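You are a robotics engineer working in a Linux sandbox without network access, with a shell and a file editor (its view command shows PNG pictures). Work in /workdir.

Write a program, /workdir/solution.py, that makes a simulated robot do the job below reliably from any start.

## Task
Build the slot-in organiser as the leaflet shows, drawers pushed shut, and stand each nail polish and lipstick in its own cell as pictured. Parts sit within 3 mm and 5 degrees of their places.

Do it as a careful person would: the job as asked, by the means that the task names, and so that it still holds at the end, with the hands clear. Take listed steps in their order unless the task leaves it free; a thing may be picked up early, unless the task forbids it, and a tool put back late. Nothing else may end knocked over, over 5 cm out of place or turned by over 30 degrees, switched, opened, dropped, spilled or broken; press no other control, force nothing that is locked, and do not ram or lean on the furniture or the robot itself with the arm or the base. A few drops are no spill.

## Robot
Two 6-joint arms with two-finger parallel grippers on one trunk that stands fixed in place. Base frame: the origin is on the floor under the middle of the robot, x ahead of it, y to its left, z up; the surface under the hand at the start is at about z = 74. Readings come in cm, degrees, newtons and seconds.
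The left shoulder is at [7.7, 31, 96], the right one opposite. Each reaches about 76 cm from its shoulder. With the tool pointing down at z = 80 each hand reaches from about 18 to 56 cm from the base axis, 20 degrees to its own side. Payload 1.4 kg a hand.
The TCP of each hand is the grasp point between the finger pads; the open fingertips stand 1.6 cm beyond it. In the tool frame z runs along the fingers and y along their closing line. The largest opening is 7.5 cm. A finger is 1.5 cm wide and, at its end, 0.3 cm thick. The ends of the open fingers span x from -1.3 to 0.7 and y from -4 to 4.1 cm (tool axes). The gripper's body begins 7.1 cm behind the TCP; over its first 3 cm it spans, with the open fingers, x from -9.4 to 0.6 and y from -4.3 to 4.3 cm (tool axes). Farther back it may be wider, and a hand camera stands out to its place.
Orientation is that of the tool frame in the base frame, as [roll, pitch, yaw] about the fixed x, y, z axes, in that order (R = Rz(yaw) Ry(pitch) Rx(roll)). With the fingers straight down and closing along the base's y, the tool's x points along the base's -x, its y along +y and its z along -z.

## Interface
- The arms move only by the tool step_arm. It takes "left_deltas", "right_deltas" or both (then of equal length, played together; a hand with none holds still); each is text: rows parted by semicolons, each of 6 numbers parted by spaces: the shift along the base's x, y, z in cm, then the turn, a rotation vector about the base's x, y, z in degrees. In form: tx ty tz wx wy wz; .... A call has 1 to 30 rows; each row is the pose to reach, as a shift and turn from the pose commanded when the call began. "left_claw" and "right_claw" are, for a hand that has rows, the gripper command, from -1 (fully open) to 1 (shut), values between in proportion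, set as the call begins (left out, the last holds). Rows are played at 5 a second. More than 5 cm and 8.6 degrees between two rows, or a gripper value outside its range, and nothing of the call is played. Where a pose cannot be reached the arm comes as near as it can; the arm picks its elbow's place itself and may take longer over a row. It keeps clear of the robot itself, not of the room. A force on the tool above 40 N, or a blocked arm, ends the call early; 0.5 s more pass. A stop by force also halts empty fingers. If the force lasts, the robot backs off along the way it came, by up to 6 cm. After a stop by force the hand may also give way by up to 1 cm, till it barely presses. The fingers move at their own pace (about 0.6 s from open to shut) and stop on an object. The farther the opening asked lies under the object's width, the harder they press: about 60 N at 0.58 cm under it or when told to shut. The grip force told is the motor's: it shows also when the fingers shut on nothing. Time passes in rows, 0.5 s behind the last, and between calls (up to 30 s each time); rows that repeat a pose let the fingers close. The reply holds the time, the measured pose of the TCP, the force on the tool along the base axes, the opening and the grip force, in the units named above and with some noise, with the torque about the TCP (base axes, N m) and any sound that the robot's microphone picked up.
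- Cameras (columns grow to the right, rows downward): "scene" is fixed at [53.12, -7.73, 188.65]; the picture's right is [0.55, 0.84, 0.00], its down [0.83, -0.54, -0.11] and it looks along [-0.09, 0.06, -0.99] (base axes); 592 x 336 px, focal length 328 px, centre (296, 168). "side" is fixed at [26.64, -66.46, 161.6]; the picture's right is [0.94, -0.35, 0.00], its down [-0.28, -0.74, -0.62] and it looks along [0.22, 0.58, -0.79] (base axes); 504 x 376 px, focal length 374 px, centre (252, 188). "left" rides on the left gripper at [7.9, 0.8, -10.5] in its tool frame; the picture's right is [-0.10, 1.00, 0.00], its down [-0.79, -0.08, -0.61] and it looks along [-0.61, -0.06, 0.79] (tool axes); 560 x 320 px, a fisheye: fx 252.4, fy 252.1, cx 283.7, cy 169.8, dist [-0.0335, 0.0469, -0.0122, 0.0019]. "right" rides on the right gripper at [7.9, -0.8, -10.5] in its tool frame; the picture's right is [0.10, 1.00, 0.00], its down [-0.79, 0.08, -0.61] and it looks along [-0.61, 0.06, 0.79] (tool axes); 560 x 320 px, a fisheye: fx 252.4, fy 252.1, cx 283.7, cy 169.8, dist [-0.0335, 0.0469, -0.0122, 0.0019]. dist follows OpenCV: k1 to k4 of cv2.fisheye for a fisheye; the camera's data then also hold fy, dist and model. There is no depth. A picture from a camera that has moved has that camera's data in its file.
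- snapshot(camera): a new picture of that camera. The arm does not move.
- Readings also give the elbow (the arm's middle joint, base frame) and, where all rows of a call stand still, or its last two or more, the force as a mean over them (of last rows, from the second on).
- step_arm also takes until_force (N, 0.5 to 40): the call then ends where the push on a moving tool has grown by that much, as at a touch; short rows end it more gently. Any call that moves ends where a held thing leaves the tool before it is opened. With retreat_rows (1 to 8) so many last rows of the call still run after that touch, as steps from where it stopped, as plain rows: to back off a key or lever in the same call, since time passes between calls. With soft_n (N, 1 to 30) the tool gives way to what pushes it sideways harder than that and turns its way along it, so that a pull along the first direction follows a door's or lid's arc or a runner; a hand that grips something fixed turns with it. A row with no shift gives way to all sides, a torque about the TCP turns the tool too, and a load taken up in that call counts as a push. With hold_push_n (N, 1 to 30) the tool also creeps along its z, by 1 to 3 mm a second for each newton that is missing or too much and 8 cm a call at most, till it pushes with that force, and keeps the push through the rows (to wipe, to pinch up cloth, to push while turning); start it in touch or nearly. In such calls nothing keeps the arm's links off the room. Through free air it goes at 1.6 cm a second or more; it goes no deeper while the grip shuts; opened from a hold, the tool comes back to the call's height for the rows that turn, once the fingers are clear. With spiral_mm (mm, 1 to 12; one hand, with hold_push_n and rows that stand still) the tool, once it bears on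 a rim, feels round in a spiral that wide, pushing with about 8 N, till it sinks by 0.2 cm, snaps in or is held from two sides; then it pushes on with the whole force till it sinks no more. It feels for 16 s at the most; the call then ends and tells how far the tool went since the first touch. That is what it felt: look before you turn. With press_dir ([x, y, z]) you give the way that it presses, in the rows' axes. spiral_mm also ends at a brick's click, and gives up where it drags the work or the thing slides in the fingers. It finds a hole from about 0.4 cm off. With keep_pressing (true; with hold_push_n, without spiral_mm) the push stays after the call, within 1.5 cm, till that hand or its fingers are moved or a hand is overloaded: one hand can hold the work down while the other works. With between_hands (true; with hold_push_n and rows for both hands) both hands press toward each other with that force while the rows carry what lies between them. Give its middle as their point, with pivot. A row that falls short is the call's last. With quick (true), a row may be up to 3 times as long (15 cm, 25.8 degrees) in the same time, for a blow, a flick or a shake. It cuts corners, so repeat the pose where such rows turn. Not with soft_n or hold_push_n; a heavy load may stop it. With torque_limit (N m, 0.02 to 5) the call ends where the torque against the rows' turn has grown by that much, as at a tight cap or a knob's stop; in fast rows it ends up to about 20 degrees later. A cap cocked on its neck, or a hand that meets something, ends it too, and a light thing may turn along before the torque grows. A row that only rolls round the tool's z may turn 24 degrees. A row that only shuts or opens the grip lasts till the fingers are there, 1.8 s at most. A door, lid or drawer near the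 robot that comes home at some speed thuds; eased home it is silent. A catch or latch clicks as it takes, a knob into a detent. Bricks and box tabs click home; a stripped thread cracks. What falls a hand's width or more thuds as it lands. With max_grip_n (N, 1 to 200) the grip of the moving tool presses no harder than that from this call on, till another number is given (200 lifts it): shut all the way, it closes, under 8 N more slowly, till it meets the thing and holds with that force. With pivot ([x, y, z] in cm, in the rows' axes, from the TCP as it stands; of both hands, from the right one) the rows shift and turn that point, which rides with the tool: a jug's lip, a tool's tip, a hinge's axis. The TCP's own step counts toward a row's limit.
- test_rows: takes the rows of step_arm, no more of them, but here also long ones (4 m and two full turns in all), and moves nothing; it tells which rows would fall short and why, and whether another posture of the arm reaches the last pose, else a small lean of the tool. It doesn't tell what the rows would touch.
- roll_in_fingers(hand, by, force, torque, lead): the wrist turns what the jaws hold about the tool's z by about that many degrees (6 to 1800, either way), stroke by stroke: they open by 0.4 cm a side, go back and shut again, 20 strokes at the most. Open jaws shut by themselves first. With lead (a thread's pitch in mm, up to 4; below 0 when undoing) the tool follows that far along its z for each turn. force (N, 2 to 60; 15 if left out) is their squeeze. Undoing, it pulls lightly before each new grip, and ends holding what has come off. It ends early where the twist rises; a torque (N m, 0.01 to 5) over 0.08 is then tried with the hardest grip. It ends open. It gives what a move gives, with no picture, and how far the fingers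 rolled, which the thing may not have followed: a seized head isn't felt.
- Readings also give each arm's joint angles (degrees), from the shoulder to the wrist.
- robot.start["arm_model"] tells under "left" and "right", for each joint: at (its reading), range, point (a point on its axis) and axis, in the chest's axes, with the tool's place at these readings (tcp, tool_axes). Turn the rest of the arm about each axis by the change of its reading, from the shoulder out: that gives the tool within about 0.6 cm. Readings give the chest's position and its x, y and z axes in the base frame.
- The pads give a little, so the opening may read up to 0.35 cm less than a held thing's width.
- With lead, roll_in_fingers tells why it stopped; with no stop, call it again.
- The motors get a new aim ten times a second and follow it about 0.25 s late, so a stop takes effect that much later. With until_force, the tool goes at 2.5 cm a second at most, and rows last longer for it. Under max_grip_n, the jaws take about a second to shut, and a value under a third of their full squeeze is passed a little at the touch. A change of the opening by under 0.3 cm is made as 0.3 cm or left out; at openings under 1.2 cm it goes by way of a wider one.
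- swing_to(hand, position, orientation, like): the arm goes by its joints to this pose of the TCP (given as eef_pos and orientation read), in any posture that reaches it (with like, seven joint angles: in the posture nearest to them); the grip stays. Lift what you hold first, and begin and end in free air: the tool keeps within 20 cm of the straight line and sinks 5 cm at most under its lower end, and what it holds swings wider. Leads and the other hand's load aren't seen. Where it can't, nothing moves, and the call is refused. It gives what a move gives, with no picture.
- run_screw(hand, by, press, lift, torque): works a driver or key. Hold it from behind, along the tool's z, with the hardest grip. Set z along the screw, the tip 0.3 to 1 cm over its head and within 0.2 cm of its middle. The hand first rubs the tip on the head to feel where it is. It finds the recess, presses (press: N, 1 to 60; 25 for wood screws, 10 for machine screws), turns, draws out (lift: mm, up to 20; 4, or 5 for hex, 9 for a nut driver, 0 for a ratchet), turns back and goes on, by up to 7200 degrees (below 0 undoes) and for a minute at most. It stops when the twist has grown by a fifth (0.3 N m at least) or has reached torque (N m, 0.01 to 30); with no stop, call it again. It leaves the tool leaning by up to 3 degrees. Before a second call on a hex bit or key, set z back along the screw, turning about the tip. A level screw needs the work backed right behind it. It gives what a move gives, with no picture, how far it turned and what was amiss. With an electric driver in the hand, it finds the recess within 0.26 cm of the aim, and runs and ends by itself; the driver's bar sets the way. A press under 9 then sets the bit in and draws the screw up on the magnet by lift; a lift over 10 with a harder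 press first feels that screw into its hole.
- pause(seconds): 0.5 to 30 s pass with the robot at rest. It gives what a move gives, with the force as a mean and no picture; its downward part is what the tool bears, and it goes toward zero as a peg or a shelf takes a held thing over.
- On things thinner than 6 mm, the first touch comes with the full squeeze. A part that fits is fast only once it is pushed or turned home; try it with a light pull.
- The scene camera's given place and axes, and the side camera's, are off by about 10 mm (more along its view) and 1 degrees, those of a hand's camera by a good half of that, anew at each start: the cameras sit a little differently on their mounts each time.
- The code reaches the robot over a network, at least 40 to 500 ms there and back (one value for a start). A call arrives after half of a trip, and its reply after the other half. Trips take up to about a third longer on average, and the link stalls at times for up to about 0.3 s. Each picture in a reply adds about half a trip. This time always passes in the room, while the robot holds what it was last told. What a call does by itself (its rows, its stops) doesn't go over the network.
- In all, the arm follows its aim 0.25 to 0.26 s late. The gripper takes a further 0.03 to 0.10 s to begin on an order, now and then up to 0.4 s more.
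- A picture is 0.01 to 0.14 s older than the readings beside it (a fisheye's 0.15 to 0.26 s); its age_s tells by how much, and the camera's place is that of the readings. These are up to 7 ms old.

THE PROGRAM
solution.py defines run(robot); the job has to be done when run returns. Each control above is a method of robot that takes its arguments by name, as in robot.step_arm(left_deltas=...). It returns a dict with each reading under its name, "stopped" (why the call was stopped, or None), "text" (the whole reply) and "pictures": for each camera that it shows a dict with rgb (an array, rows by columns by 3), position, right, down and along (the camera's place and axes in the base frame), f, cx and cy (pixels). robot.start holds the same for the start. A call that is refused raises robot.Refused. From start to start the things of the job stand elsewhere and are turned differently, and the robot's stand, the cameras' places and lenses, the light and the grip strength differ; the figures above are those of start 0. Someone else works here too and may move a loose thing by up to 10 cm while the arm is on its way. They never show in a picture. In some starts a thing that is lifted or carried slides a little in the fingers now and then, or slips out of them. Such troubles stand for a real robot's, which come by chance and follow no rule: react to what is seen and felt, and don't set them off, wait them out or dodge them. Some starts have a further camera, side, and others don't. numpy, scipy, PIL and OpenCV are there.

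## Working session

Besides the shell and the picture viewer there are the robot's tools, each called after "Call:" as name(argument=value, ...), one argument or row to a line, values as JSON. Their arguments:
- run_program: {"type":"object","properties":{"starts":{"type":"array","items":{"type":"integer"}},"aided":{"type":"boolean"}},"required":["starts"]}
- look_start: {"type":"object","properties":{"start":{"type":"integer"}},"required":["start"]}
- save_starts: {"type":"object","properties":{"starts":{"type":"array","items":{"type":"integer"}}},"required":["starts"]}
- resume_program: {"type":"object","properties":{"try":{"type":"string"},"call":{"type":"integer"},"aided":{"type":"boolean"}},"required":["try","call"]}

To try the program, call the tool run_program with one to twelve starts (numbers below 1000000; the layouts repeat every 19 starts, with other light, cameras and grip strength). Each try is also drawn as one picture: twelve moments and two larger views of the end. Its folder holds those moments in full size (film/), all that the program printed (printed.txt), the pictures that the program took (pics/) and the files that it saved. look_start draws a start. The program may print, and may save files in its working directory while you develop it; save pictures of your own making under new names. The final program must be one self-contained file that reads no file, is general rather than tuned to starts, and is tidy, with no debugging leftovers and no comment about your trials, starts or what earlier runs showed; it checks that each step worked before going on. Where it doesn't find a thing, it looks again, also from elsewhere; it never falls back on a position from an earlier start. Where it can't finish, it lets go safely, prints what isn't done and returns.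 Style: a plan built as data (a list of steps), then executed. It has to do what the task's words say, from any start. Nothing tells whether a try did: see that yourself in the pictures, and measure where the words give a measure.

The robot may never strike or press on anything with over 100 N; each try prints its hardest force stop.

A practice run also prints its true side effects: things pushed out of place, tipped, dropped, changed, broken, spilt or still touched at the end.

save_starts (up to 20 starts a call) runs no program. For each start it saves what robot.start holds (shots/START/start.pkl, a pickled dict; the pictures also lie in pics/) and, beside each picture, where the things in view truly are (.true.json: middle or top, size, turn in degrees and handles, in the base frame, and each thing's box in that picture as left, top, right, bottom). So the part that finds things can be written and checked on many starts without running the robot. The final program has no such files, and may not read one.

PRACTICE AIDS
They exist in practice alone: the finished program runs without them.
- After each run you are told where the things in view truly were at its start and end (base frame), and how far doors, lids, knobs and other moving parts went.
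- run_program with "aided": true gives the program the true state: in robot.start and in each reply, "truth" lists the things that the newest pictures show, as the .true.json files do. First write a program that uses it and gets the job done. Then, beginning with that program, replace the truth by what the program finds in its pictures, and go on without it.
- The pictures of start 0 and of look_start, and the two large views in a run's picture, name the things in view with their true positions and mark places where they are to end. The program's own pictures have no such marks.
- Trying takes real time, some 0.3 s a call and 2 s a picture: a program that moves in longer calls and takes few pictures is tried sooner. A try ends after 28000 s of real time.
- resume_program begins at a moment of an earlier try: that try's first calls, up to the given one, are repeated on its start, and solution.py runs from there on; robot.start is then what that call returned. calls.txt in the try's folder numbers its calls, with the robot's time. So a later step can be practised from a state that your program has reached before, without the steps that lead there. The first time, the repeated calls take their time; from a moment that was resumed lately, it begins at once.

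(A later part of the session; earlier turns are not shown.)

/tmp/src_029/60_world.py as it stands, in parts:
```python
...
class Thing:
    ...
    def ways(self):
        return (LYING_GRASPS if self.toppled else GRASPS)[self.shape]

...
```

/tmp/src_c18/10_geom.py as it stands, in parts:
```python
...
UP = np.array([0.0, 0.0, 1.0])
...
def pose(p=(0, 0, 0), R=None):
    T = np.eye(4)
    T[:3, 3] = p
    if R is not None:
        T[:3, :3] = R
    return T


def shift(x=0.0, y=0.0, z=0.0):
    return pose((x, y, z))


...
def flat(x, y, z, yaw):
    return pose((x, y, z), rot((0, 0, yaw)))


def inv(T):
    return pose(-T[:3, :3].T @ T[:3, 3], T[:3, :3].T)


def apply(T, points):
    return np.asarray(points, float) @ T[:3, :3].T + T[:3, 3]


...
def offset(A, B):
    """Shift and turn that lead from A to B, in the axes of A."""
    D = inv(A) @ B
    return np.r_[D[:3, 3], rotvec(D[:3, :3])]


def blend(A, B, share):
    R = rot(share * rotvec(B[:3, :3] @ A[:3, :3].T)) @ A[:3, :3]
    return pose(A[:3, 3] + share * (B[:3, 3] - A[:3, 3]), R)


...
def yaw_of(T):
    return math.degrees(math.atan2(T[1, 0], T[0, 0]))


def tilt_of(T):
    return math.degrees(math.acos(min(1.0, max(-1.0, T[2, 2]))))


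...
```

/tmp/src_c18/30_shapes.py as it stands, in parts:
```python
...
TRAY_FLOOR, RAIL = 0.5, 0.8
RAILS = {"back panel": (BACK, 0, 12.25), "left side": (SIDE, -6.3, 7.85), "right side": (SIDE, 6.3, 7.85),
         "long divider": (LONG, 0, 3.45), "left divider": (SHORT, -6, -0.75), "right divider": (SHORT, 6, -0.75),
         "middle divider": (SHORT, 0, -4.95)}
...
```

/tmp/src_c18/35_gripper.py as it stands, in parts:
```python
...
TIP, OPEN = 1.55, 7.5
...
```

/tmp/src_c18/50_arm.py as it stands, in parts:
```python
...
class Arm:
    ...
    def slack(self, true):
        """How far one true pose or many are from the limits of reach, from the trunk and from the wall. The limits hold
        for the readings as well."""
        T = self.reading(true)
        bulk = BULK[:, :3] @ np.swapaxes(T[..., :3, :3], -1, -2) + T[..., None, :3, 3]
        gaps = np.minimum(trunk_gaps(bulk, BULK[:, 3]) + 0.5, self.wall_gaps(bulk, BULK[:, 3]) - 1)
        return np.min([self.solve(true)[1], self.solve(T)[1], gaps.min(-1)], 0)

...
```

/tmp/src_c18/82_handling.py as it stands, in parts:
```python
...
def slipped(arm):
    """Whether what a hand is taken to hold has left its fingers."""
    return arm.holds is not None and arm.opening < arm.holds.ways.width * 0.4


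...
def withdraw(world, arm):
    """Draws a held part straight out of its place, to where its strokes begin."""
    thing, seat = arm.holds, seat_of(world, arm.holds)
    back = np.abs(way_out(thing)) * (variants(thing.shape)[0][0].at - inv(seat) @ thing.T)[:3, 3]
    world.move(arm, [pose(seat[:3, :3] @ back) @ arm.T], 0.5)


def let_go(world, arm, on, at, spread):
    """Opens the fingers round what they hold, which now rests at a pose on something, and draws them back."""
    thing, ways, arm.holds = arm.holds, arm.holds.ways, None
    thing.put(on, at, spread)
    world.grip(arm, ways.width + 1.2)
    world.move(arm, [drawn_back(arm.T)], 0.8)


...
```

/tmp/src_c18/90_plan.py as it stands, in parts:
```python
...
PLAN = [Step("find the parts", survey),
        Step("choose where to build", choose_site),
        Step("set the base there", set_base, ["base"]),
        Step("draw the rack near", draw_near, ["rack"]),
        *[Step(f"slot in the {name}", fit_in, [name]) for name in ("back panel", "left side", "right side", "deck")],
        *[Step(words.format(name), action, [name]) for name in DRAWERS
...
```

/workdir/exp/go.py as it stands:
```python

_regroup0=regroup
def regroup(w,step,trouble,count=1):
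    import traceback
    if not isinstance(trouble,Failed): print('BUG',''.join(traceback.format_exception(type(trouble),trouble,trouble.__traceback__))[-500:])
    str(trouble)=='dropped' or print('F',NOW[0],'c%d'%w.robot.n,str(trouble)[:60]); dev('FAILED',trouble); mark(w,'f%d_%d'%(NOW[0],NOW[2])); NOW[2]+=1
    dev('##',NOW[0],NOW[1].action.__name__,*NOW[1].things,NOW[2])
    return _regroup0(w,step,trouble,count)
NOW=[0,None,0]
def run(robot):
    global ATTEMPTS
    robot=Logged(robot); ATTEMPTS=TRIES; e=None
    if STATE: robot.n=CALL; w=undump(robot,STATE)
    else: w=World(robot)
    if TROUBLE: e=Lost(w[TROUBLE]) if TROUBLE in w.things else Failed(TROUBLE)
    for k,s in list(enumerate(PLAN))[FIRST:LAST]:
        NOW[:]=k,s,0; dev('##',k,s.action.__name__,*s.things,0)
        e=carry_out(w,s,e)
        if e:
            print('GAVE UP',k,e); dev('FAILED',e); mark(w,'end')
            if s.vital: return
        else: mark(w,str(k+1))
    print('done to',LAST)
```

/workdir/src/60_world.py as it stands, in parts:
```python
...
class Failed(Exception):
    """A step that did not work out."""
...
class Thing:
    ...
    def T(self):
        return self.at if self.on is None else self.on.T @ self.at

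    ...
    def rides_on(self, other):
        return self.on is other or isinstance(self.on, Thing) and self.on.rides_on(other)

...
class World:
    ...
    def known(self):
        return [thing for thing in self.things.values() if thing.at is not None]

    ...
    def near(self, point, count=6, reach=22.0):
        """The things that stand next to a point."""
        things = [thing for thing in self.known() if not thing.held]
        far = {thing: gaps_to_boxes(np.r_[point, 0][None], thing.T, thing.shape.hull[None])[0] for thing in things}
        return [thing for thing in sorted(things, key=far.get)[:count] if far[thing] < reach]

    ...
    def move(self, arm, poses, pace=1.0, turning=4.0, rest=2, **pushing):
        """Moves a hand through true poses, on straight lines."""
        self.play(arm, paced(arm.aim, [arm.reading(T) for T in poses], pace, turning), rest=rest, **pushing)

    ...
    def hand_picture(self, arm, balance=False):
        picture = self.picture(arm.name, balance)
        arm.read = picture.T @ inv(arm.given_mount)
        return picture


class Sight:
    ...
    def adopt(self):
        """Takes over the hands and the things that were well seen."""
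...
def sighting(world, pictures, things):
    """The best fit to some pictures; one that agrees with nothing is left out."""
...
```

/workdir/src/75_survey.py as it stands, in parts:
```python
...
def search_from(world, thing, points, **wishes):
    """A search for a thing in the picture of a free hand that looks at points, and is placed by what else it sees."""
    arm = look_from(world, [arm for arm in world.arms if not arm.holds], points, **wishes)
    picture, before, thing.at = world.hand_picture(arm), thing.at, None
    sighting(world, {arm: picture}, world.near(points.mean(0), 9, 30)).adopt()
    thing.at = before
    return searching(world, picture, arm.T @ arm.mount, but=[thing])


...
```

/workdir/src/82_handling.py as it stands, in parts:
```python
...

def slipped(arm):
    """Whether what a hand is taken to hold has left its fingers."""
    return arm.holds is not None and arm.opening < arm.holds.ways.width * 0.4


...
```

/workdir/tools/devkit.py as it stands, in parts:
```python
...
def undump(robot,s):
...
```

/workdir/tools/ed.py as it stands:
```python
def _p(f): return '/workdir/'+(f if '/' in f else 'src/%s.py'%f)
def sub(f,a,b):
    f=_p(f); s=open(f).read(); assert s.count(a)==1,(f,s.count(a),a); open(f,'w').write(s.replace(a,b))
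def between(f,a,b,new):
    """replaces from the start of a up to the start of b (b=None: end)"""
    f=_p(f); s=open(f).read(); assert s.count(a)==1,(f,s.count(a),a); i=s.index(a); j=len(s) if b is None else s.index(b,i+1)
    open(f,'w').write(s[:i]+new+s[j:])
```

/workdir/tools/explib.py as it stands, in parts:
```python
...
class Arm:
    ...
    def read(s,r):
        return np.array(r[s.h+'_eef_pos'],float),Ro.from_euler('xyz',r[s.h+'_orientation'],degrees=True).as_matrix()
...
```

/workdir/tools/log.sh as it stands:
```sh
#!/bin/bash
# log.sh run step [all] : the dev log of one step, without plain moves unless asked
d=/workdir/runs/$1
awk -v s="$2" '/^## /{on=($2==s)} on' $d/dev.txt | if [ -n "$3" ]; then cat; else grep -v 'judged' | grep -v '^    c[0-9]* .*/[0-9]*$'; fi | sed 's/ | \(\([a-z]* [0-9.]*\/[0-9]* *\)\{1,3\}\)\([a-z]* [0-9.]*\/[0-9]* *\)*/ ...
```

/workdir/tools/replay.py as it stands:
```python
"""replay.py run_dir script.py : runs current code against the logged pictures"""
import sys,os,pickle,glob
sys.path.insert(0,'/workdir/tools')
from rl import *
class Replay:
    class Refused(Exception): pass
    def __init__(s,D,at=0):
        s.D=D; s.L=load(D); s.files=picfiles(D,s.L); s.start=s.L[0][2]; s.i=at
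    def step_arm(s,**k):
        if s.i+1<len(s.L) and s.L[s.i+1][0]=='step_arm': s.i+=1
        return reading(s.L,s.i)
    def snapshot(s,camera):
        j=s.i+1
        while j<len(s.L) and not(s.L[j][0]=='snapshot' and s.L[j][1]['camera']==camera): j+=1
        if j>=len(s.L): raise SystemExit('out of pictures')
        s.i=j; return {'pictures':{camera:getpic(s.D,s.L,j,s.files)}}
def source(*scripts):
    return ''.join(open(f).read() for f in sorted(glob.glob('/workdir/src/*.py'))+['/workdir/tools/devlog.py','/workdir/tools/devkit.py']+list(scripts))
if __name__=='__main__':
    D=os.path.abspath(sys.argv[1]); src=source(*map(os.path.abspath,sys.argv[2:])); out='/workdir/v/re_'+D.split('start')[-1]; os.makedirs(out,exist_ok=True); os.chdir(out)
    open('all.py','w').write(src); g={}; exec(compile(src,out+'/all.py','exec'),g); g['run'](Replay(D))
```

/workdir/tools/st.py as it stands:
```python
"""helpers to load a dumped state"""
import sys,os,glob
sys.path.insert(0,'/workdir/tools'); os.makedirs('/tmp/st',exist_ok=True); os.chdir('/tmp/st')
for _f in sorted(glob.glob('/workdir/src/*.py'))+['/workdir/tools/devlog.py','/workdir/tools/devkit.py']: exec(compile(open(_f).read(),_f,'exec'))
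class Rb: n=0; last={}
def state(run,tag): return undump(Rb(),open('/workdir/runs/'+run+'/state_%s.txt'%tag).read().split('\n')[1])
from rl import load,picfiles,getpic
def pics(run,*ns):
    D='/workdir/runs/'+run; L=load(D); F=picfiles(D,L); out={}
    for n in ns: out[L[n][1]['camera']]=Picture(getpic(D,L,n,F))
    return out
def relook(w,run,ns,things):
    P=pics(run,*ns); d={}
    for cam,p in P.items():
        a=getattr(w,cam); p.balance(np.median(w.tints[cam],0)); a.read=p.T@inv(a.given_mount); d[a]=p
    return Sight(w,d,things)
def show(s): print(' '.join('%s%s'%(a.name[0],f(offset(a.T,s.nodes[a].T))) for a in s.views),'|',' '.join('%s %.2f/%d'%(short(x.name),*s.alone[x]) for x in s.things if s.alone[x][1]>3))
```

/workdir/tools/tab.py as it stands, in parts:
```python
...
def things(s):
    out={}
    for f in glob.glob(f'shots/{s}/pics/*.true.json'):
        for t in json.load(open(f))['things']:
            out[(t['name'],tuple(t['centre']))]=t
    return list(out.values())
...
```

```bash
cd /workdir; sed -n '/^def levelled/,/^$/p' src/*.py; grep -n "levelled\|pick(world\|seize(" src/*.py; cat src/70_grasp.py | sed -n 1,178p
```

```text
def levelled(T, like, point):
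    """The pose near T that differs from another only by a level shift and a turn about the vertical; a point, given
    in their axes, lies straight over or under where it does at T."""
    spot = apply(like, point)
    return pose((apply(T, point) - spot) * (1, 1, 0)) @ about(spot, yaw_of(T @ inv(like)) * UP) @ like

src/10_geom.py:116:def levelled(T, like, point):
src/82_handling.py:79:def seize(world, thing, hold):
src/82_handling.py:90:def pick(world, thing, hold):
src/82_handling.py:93:    seize(world, thing, hold)
src/82_handling.py:185:            pick(world, thing, hold)
src/82_handling.py:199:    let_go(world, arm, None, levelled(thing.T, T, thing.middle), ROUGH / 2)
src/83_rescue.py:34:            return pick(world, thing, promising(world, thing, holds))
src/83_rescue.py:168:        seize(world, thing, hold)
src/85_steps.py:114:        return pick(world, thing, hold)
src/85_steps.py:249:    return levelled(now, at, np.zeros(3)) if isinstance(thing.shape, Round) else now


# ----------------------------------------------------------------------------------------------
# Ways to hold each kind of part
# ----------------------------------------------------------------------------------------------


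def grasp(at, yaw=0.0, lean=0.0, slant=0.0):
    """The tool's pose with the fingertips at a pose. At yaw 0 the fingers close along y; they lean in the plane
    of their pads and slant out of it."""
    return at @ turn(z=yaw) @ turn(x=slant) @ turn(y=lean) @ DOWN @ shift(z=-TIP)


def spot(point, facing=(0, 0, 0), cost=0.0):
    """A place for the fingertips, with its cost: the hand comes down along its z and closes along its y."""
    return pose(point, rot(facing)), cost


class Grasps:
    """The grasps of one kind of part at some spots; turns are those that leave the part alike. Fingers that slant turn
    the part as they shut, which may press its far edge down by no more than the dip. Grounded fingertips stand on
    their spot with their lowest corner."""

    def __init__(self, shape, spots, width, opening, slant=0, turns=(0,), ease=1.0, dip=np.inf, grounded=False, apart=5):
        self.width, self.opening = width, opening
        bulk, fingers = (hand_balls(opening)[(hand_balls(opening)[:, 3] > 1) == big] for big in (True, False))
        rows = [(at @ shift(z=0.65 * grounded * abs(math.sin(lean * RAD))), flip, lean, cost + (lean / 18) ** 2)
                for at, cost in spots for flip in (0, 180)[:1 + (len(turns) < 3)] for lean in range(-40, 41, apart)]
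        rows = [row for row in rows if gaps_to_boxes(moved(grasp(*row[:3]), bulk), np.eye(4), shape.boxes).min() > 0.6]
        slants = np.linspace(-slant, slant, 9 if slant else 1)
        self.spots, self.costs = np.array([row[0] for row in rows]), np.array([row[3] for row in rows])
        self.held = np.array([grasp(*row[:3]) for row in rows])
        self.taken = np.array([[grasp(*row[:3], angle) for angle in slants] for row in rows])
        gaps = [[gaps_to_boxes(moved(T, fingers), np.eye(4), shape.boxes).min() for T in row] for row in self.taken]
        dips = np.array([[-apply(T @ inv(held), corners(shape.hull))[:, 2].min() for T in row]
                         for held, row in zip(self.held, self.taken)])
        self.slant_costs = np.where(dips > dip, np.inf, (slants / 7) ** 2 / ease + 6 * ramp(np.array(gaps), 0.1, -0.4))
        self.turns = np.array([turn(z=angle) for angle in turns])


def along_top(xs, z):
    return [spot((x, 0, z), cost=0.15 * abs(x)) for x in xs]


def flat_rescues(shape, xs, turns=(0,)):
    """A flat part is pinched across its height from either face, or by its faces from below or at an end."""
    length, thick, height = np.ptp(shape.hull, axis=0)
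    edges = [spot((x, side * deep, height / 2), (90 * side, 0, 0), cost + 0.2 * (length / 2 - abs(x)))
             for x in xs for side in (-1, 1) for deep, cost in ((thick / 2, 1), (thick / 2 + 0.7, 0))]
    faces = [spot((x, 0, 1.1), (0, 180, 0)) for x in xs]
    faces += [spot((side * (length / 2 - 0.9), 0, height / 2), (0, 90 * side, 0)) for side in (-1, 1)]
    return [Grasps(shape, edges, height, min(OPEN, height + 1.6), 0, turns, grounded=True, apart=8),
            Grasps(shape, faces, thick, thick + 1.6, 12, turns, apart=10)]


def round_rescue(shape, heights, width, beyond):
    """A bottle is pinched from the side, with the fingertips a little beyond its axis."""
    spots = [spot((-side * beyond, 0, z), (0, 90 * side, 0)) for z in heights for side in (-1, 1)]
    return Grasps(shape, spots, width, width + 1.1, 0, range(0, 360, 10), grounded=True, apart=10)


# The base is held by the lip outside a groove, with one finger in that groove.
LIPS = [spot((x, 5.04, GROOVE_FLOOR), cost=0.1 * abs(x)) for x in (-6, 0, 6)]
LIPS += [spot((x, y, GROOVE_FLOOR), (0, 0, 90), 0.6) for x in (-10.24, 10.24) for y in (-2.5, 1)]
BOTH_WAYS, ALL_ROUND = (0, 180), range(0, 360, 15)
GRASPS = {
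    BACK: Grasps(BACK, along_top((-6, -3, 0, 3, 6), 4.0), 0.6, 3.0, 12, BOTH_WAYS),
    SIDE: Grasps(SIDE, along_top((-2.5, 0, 1.2), 4.0), 0.6, 3.0, 12),
    LONG: Grasps(LONG, along_top((-6.5, -2.2, 2.2, 6.5), 1.8), 0.4, 2.5, 12, BOTH_WAYS),
    SHORT: Grasps(SHORT, along_top((-2.1, 2.1), 1.9), 0.4, 2.5, 12, BOTH_WAYS),
    DECK: Grasps(DECK, [spot((x, -4.3, 1.7), cost=0.4 * abs(x)) for x in (-2.2, 0, 2.2)], 0.8, 3.2, 36, ease=6, dip=1.7),
    DRAWER: Grasps(DRAWER, [spot((0, -3.17, 3.15))], 0.3, 2.8, 24, ease=3, dip=1.7),
    BASE: Grasps(BASE, LIPS, 1.6, 2.4, 8, grounded=True),
    RACK: Grasps(RACK, [spot((0, RAILS["middle divider"][2], TRAY_FLOOR))], 1.4, 3.0, 16),
    **{SHAPES[name]: Grasps(SHAPES[name], along_top([0], 5.8), 1.48, 3.6, 0, ALL_ROUND) for name in POLISHES},
    **{SHAPES[name]: Grasps(SHAPES[name], along_top([0], 5.2), 2.2, 4.0, 0, ALL_ROUND) for name in LIPSTICKS}}

# Further grasps for parts that have fallen; they do not serve at the part's place.
RESCUES = {
    BACK: flat_rescues(BACK, (-7.5, -4, 0, 4, 7.5), BOTH_WAYS), SIDE: flat_rescues(SIDE, (-3.8, 2.2)),
    LONG: flat_rescues(LONG, (-7.5, -2.2, 2.2, 7.5), BOTH_WAYS), SHORT: flat_rescues(SHORT, (-3.2, 3.2), BOTH_WAYS),
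    DECK: [], DRAWER: [],
    **{SHAPES[name]: [round_rescue(SHAPES[name], [1.8], 3.06, 0.6), round_rescue(SHAPES[name], [6.4], 1.48, 0.6)]
       for name in POLISHES},
    **{SHAPES[name]: [round_rescue(SHAPES[name], [1.4, 5.6], 2.2, 0.6)] for name in LIPSTICKS}}

# How far a planned pose keeps from the limits of reach: if there is a choice, as a rule, and at a pinch.
AMPLE, SPARE, BARELY = 2.2, 0.7, 0.1

# A way to carry a part: the arm, the grasp, and the part's turn and the slant as it is taken and its turn as it is set.
Hold = collections.namedtuple("Hold", "cost arm ways index take slant give")


def strain(arm, poses, lift=0.0, margin=SPARE):
    """How much it costs an arm to be at true poses, and above them by a lift; infinite where it cannot."""
    slack = np.minimum(arm.slack(poses), arm.slack(shift(z=lift) @ poses)) if lift else arm.slack(poses)
    lowest = (poses[..., 2, :3] @ BULK[:, :3].T - BULK[:, 3]).min(-1) + poses[..., 2, 3]
    return np.where((slack > margin) & (lowest > TABLE), 2.0 / np.maximum(slack - margin + SPARE, SPARE) ** 2, np.inf)


def taking(arm, ways, T, margin=SPARE):
    """The costs of taking a part that stands at one pose or many, by turn, grasp and slant."""
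    poses = T[..., None, None, None, :, :] @ (ways.turns[:, None, None] @ ways.taken)
    return 2 * strain(arm, poses, 2, min(margin, 2.0)) + ways.slant_costs


def giving(arm, ways, frames, courses, margin=SPARE):
    """The costs of bringing a part along the easiest of some courses (lists of offsets from one frame or many), by
    turn and grasp."""
    frames, held = frames[..., None, None, :, :], ways.turns[:, None] @ ways.held
    costs = [np.max([strain(arm, frames @ (at @ held), 0, margin) for at in course], 0) for course in courses]
    return 4 * np.min(costs, 0)


def shyness(thing, grips):
    """A cost for grips that are like those with which a thing was missed."""
    return sum(5 * ramp(np.einsum("...ij,ij->...", grips[..., :3, :3], grip[:3, :3]), 2.85, 3) for grip in thing.missed)


def crowding(world, costs, poses, opening, but):
    """Adds to finite costs for a hand that comes close to other things; infinite where it touches them."""
    costs, finite = costs.copy(), np.isfinite(costs)
    if finite.any():
        balls = hand_balls(opening)
        fingers, bulk = (world.room(poses[finite], balls[(balls[:, 3] > 1.5) == big], but) for big in (False, True))
        gap = np.minimum(fingers, bulk)
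        costs[finite] += np.where(gap > 0.1, 0.8 / np.maximum(gap, 0.1) + 5 * ramp(bulk, 1.8, 0), np.inf)
    return costs


def cheapest(arm, ways, take, give):
    """The hold with the least sum of the costs of taking and giving."""
    total = take.min((0, 2)) + give.min(0) + ways.costs
    index = np.argmin(total)
    turned, slant = np.unravel_index(np.argmin(take[:, index]), take[:, index].shape)
    return Hold(total[index], arm, ways, index, ways.turns[turned], slant, ways.turns[np.argmin(give[:, index])])


def few_cheapest(arm, ways, take, give, count):
    """So many holds that are unlike each other."""
    for _ in range(count):
        hold = cheapest(arm, ways, take, give)
        take[:, max(0, hold.index - 2):hold.index + 3] = np.inf
        yield hold


def ranked(holds):
    return sorted((hold for hold in holds if np.isfinite(hold.cost)), key=lambda hold: hold.cost)


def choose(world, thing, frame, courses, but=(), margin=SPARE):
    """The best way to carry a thing from where it stands along a course in a frame, or None."""
    ways, holds, but = GRASPS[thing.shape], [], [thing, *but]
    grips = ways.turns[:, None, None] @ ways.taken
    for arm in world.arms:
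        take = taking(arm, ways, thing.T, margin) + shyness(thing, grips)
        give = giving(arm, ways, frame, courses, margin)
        rough = take.min((0, 2)) + give.min(0) + ways.costs
        idle = np.argsort(rough)[min(40, np.isfinite(rough).sum()):]
        take[:, idle], give[:, idle] = np.inf, np.inf
        for back in (0, 4):
            take = crowding(world, take, thing.T @ grips @ shift(z=-back), ways.opening, but)
        for at in (courses[0][0], courses[0][-1]):
            give = crowding(world, give, frame @ at @ ways.turns[:, None] @ ways.held, ways.width + 1.2, but)
        holds.append(cheapest(arm, ways, take, give))
    return next(iter(ranked(holds)), None)


def rescues(world, thing, T, but=()):
    """Ways to take up a thing that lies at a pose, the best first. The fingertips may end on what it lies on."""
    holds = []
    for arm, ways in itertools.product(world.arms, [GRASPS[thing.shape]] + RESCUES[thing.shape]):
        grips = ways.turns[:, None, None] @ ways.taken
        take = taking(arm, ways, T, 2 * BARELY) + shyness(thing, grips) + 4 * (1 + (T @ grips)[..., 2, 2])
        for back in (0.35, 3, 6):
            take = crowding(world, take, T @ grips @ shift(z=-back), ways.opening, [thing, *but])
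        holds += few_cheapest(arm, ways, take, np.zeros((1, len(ways.costs))), 5)
    return ranked(holds)
```

```bash
cd /workdir; cat > /tmp/t2.py <<'EOF'
exec(open('/workdir/tools/st.py').read())
from replay import Replay
import re,sys
class Stop(BaseException): pass
class Rp(Replay):
    n=property(lambda s:s.i+s.off); last=property(lambda s:s.L[s.i][2])
s0=seize
def go(run,tag):
    global seize
    R=Rp('/workdir/runs/'+run); R.off=0
    c,s=open(R.D+'/state_%s.txt'%tag).read().split('\n'); R.i=int(c); w=undump(R,s)
    def hook(world,thing,hold):
        s0(world,thing,hold); raise Stop
    def hook(world,thing,hold):
        rack=world['rack']; global before
        r0=reach_for
        s0(world,thing,hold)
        grip=hold.take @ hold.ways.taken[hold.index,hold.slant]
        print(run,tag,thing.name,'slant',(hold.slant-4)*3,'held rel rack',offset(rack.T@shift(*RAILS[thing.name][1:],TRAY_FLOOR)@hold.take,thing.T).round(2), 'tipz',apply(hold.arm.T,TIP*UP)[2].round(2)); raise Stop
    seize=hook; st=PLAN[int(tag)]
    try: st.action(w,*map(w.things.get,st.things))
    except Stop: pass
    except Exception as e: print(run,tag,'err',e)
for n in (89,90,91,92,93):
    for tag in ('13','14','15'): go('046_start%d'%n,tag)
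EOF
timeout 560 python3 /tmp/t2.py 2>&1 | tail -20
```

```text
046_start89 13 left divider slant 6 held rel rack [-0.12 -0.    0.02  5.59 -0.1   0.02] tipz 76.51
046_start89 14 right divider slant 0 held rel rack [ 0.52 -0.07  0.05 -7.03  0.19  0.07] tipz 76.38
046_start89 15 middle divider slant -3 held rel rack [ -0.04  -0.09   0.   -11.47   0.09  -0.13] tipz 76.36
046_start90 13 left divider slant 0 held rel rack [ 0.09 -0.04 -0.03 -0.58  0.13 -0.12] tipz 76.46
046_start90 14 right divider slant 0 held rel rack [-0.07 -0.12 -0.01  0.02  0.03  0.21] tipz 76.45
046_start90 15 middle divider slant 0 held rel rack [-0.01 -0.18 -0.18 -0.5   0.07  0.1 ] tipz 76.31
046_start91 13 left divider slant 0 held rel rack [-0.12  0.01 -0.07  0.19 -0.14 -0.14] tipz 76.4
046_start91 14 right divider slant 0 held rel rack [ 0.17  0.04 -0.19  0.4  -0.11  0.29] tipz 76.23
046_start91 15 middle divider slant 0 held rel rack [-0.02 -0.05 -0.09 -0.49 -0.32  0.08] tipz 76.38
046_start92 13 left divider slant 0 held rel rack [-0.32 -0.04 -0.09  0.37 -0.03  0.19] tipz 76.3
046_start92 14 right divider slant 0 held rel rack [ 0.01  0.02 -0.   -0.02  0.09 -0.2 ] tipz 76.47
046_start92 15 middle divider slant 0 held rel rack [-0.03  0.02 -0.07  0.27  0.14  0.04] tipz 76.44
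046_start93 13 left divider slant 0 held rel rack [ 0.03 -0.15 -0.09 -0.15  0.08 -0.45] tipz 76.42
046_start93 14 right divider slant 0 held rel rack [-0.07 -0.08 -0.09 -0.46  0.02 -0.  ] tipz 76.22
046_start93 15 middle divider slant 0 held rel rack [-0.06  0.19 -0.07  0.59 -0.1  -0.12] tipz 76.39
```

```bash
cd /workdir; cat > /tmp/e2.py <<'EOF'
exec(open('/workdir/tools/ed.py').read())
between('82_handling','def pick(world, thing, hold):','def slipped(arm):','''def righted(arm):
    """The pose in reach of a hand at which the part that it holds leans no more on its foot than its rails allow."""
    thing = arm.holds
    upright, most = flat(*thing.T[:3, 3], yaw_of(thing.T)), 1 - 4 / max(4, tilt_of(thing.T))
    poses = (blend(thing.T, upright, share) @ inv(thing.at) for share in np.linspace(most, 0, 5))
    return next((T for T in poses if arm.slack(shift(z=1.8) @ T) > 0), arm.T)


def pick(world, thing, hold):
    """Takes a thing and draws it clear of what it stood on or in. One that sticks is left there."""
    arm, seated, stood = hold.arm, thing.rides_on(world["base"]), (thing.on, thing.at, thing.spread)
    seize(world, thing, hold)
    start = righted(arm) if stood[0] is world["rack"] else arm.T
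    if seated:
        withdraw(world, arm)
    else:
        world.move(arm, [start, pose(0.9 * ((start @ thing.at @ thing.pivot)[:3, 2] + UP)) @ start], 0.5, 2.5)
    if (arm.aim - arm.read)[2, 3] > 0.7:
        world.move(arm, [start], 0.5)
        let_go(world, arm, *stood)
        thing.missed.append(hold.take @ hold.ways.taken[hold.index, hold.slant])
        raise Failed(f"the {thing.name} sticks")


''')
sub('75_survey','''    picture, before, thing.at = world.hand_picture(arm), thing.at, None
    sighting(world, {arm: picture}, world.near(points.mean(0), 9, 30)).adopt()
    thing.at = before
''','''    picture, gone = world.hand_picture(arm), {each: each.at for each in world.known() if each is thing or each.rides_on(thing)}
    for each in gone:
        each.at = None
    sighting(world, {arm: picture}, world.near(points.mean(0), 9, 30)).adopt()
    for each, at in gone.items():
        each.at = at
''')
EOF
python3 /tmp/e2.py; sed -n '/^def tilt_of/,/^$/p;/^def flat/,/^$/p' src/10_geom.py; python3 tools/go.py 16 9 046_start89 15
```

```text
def flat(x, y, z, yaw):
    return pose((x, y, z), rot((0, 0, yaw)))

def tilt_of(T):
    return math.degrees(math.acos(min(1.0, max(-1.0, T[2, 2]))))

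3477 lines
call 474
```

Call:
resume_program(
  try="046_start89",
  call=474,
  aided=true,
)

```text
start 89: the program ran to its end; ended at 1169 s after 30 calls; force stops 0; side effects: none; picture: runs/047_start89/film.png
truly, at the start (base frame, cm): organiser base middle [49.7, -21.5, 75.0], turned -28.0 degrees; back panel middle [68.7, 16.5, 77.5], turned -90.0 degrees; side panel middle [64.3, 22.8, 77.5], turned -90.0 degrees; side panel middle [64.3, 10.2, 77.5], turned -90.0 degrees; small drawer middle [55.2, -42.5, 76.7], turned -95.0 degrees; small drawer middle [54.1, -54.5, 76.7], turned -95.0 degrees; top deck middle [67.4, -49.6, 76.2], turned -95.0 degrees; long divider middle [59.9, 16.5, 76.0], turned -90.0 degrees; short divider middle [55.7, 22.5, 76.0], turned -90.0 degrees; short divider middle [55.7, 10.5, 76.0], turned -90.0 degrees; short divider middle [51.5, 16.5, 76.0], turned -90.0 degrees; teal nail polish middle [45.9, -50.6, 78.5], turned -95.0 degrees; yellow nail polish middle [47.9, -37.4, 78.5], turned -7.0 degrees; blue nail polish middle [41.6, -39.6, 78.0], turned -33.0 degrees; green nail polish middle [46.4, -44.8, 78.5], turned -95.0 degrees; red lipstick middle [45.3, 19.4, 78.2], turned -90.0 degrees
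truly, at the end (base frame, cm): organiser base middle [47.3, -9.5, 75.0], turned -135.0 degrees; back panel middle [50.0, -12.1, 77.8], turned -135.0 degrees; side panel middle [53.6, -3.3, 77.8], turned -45.0 degrees; side panel middle [41.1, -16.0, 77.8], turned -45.0 degrees; small drawer middle [49.3, -5.3, 77.8], turned -135.0 degrees; small drawer middle [43.2, -11.5, 77.8], turned -135.0 degrees; top deck middle [47.3, -9.6, 81.9], turned -135.0 degrees; long divider middle [47.3, -9.6, 82.7], turned -135.0 degrees; short divider middle [50.4, -6.5, 82.7], turned 135.0 degrees; short divider middle [44.2, -12.7, 82.7], turned 135.0 degrees; short divider middle [47.3, -9.6, 82.7], turned 136.0 degrees; teal nail polish middle [45.9, -50.6, 78.5], turned -95.0 degrees; yellow nail polish middle [41.7, -64.8, 78.0], turned 128.0 degrees; blue nail polish middle [40.4, -42.3, 78.0], turned 146.0 degrees; green nail polish middle [46.4, -44.8, 78.5], turned -95.0 degrees; red lipstick middle [31.1, 19.6, 78.2], turned -90.0 degrees
done to 16
```

```bash
cd /workdir; grep -v truth runs/047_start89/dev.txt | head -18 | cut -c1-170; for s in "90 22" "90 23" "94 21" "94 22"; do set -- $s; echo "=== $s"; bash tools/log.sh 046_start$1 $2 | grep "misfit\|FAILED\|##" ; done
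```

```text
## 15 fit_in middle divider 0
  SEIZE right ways 0 cost 4.6 [-2.1 0.0 1.9] tool tilt 21
    c475 t1099 l n26 at[21.0 42.5 103.3] off[0.07 -0.06 0.22 0.3 -0.2 -0.1] F[2 -1 1] w7.42/0
    c476 t1106 r n26 at[36.8 12.2 83.7] off[0.09 0.03 0.04 0.3 -0.2 -0.2] F[0 0 1] w1.60/0
  L477 0.2s r[-0.29 -0.22 0.14 0.2 0.3 -0.3] | middiv 0.68/35 rac 0.97/58 redlip 0.96/43
    c478 t1108 r n2 at[36.8 12.1 83.5] off[0.06 0.01 -0.14 0.1 -0.0 -0.1] F[-1 -1 1] w2.50/0
    c479 t1110 r n9 at[36.6 12.5 79.9] off[0.05 0.03 0.11 0.1 0.1 0.1] F[-0 1 1] w2.50/0
  L480 0.1s r[0.03 0.10 0.05 0.2 -0.0 -0.0] | middiv 0.91/48 rac 0.99/58 redlip 0.86/15
    c481 t1114 r n8 at[36.8 13.1 77.8] off[0.01 -0.03 -0.18 -0.1 0.2 0.1] F[-1 0 0] w2.50/0
    c482 t1116 r n4 at[36.8 13.2 77.7] off[0.01 0.02 -0.34 0.1 0.1 0.0] F[-0 -2 1] w0.30/58
    c483 t1119 r n11 at[37.0 13.0 79.1] off[-0.06 -0.15 -0.40 -0.5 0.1 -0.1] F[0 0 -1] w0.30/58
    c484 t1125 r n27 at[46.4 -8.8 89.5] off[0.02 0.11 -0.02 0.0 0.0 0.1] F[2 0 0] w0.30/58
    c485 t1132 l n28 at[45.1 10.6 102.4] off[0.04 -0.05 -0.01 -0.1 -0.3 -0.2] F[-0 0 -0] w7.42/0
  L487 0.4s r[0.12 0.02 -0.21 0.2 -0.3 -0.7] l[-0.00 -0.04 0.11 0.2 0.1 0.1] | middiv 0.81/40 dec 0.91/603 londiv 0.89/121 lefdiv 0.93/52 rigdiv 0.94/46 bas 0.76/106  gri
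    c488 t1135 r n6 at[46.5 -8.9 87.8] off[0.03 0.15 -0.07 -0.0 -0.3 0.1] F[0 -0 -1] w0.30/58
  L490 0.3s r[-0.04 0.01 -0.02 -0.1 -0.1 -0.0] l[-0.00 0.00 0.00 0.1 0.0 -0.0] | middiv 0.85/40 dec 0.91/612 londiv 0.88/124 lefdiv 0.93/55 rigdiv 0.94/49 bas 0.79/128  g
    c491 t1139 r n6 at[46.2 -9.0 86.6] off[-0.21 -0.00 -0.40 0.1 0.5 0.1] F[-0 0 0] w0.30/58
   stroke spot [0.73 0.03 2.48] want [0.90 0.20 2.90] rot [6.7 0.4 0.1] want [7.0 0.0 0.0]
=== 90 22
## 22 fit_in pink lipstick 0
   misfit 0.36 [-0.05 0.07 -0.04 0.2 0.6 -0.0]
   misfit 1.36 [-0.31 0.03 -0.01 -0.0 -0.0 -0.0]
   misfit 1.02 [-0.23 0.01 -0.00 -0.0 -0.0 -0.0]
   misfit 1.27 [-0.29 -0.02 0.00 0.0 -0.0 -0.0]
FAILED the pink lipstick does not sit in its place
## 22 fit_in pink lipstick 1
   misfit 0.53 [-0.06 -0.11 0.04 0.1 -0.2 0.3]
   misfit 0.31 [-0.02 -0.07 0.00 0.0 -0.0 0.3]
=== 90 23
## 23 fit_in purple lipstick 0
   misfit 2.00 [-0.46 0.00 -0.04 -0.3 0.5 -0.3]
FAILED the purple lipstick did not go home
## 23 fit_in purple lipstick 1
   misfit 1.46 [-0.31 0.12 0.02 -0.1 0.4 0.5]
FAILED the purple lipstick did not go home
## 23 fit_in purple lipstick 2
   misfit 1.23 [-0.34 0.13 -0.02 -0.0 0.5 0.1]
FAILED the purple lipstick did not go home
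## 23 fit_in purple lipstick 3
   misfit 1.22 [-0.39 0.23 0.02 0.3 0.6 0.0]
FAILED the purple lipstick did not go home
## 23 fit_in purple lipstick 4
   misfit 0.75 [-0.31 0.11 0.03 0.4 0.7 -0.1]
   misfit 0.52 [-0.13 0.19 -0.02 -0.0 -0.0 -0.1]
=== 94 21
## 21 fit_in red lipstick 0
   misfit 0.33 [0.02 0.07 0.01 0.5 0.5 -0.2]
   misfit 1.42 [0.25 0.21 -0.02 0.1 -0.0 -0.2]
   misfit 1.16 [0.23 0.14 -0.01 0.1 -0.0 -0.2]
   misfit 1.12 [0.21 0.14 -0.02 0.0 -0.0 -0.2]
FAILED the red lipstick does not sit in its place
## 21 fit_in red lipstick 1
   misfit 0.44 [0.08 -0.06 0.00 0.2 -0.2 -0.1]
   misfit 1.26 [0.19 -0.22 -0.02 -0.0 -0.0 -0.1]
   misfit 1.34 [0.22 -0.22 -0.02 -0.1 -0.0 -0.1]
   misfit 1.37 [0.22 -0.23 -0.03 -0.1 -0.0 -0.1]
FAILED the red lipstick does not sit in its place
## 21 fit_in red lipstick 2
   misfit 0.43 [-0.02 0.13 0.00 0.4 1.0 0.2]
   misfit 1.11 [0.12 0.31 -0.02 0.0 -0.0 0.2]
   misfit 0.78 [0.08 0.22 -0.02 0.0 -0.0 0.2]
=== 94 22
## 22 fit_in pink lipstick 0
   misfit 0.48 [0.03 0.11 0.02 0.2 0.3 -0.7]
   misfit 1.83 [0.41 0.10 0.00 -0.0 -0.0 -0.7]
   misfit 2.07 [0.46 0.13 0.01 -0.0 -0.0 -0.7]
   misfit 1.79 [0.37 0.18 0.01 -0.0 -0.0 -0.7]
FAILED the pink lipstick does not sit in its place
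## 22 fit_in pink lipstick 1
   misfit 0.18 [-0.02 0.04 -0.04 0.1 0.8 -0.2]
   misfit 0.58 [-0.12 0.07 -0.01 -0.0 -0.0 -0.2]
```

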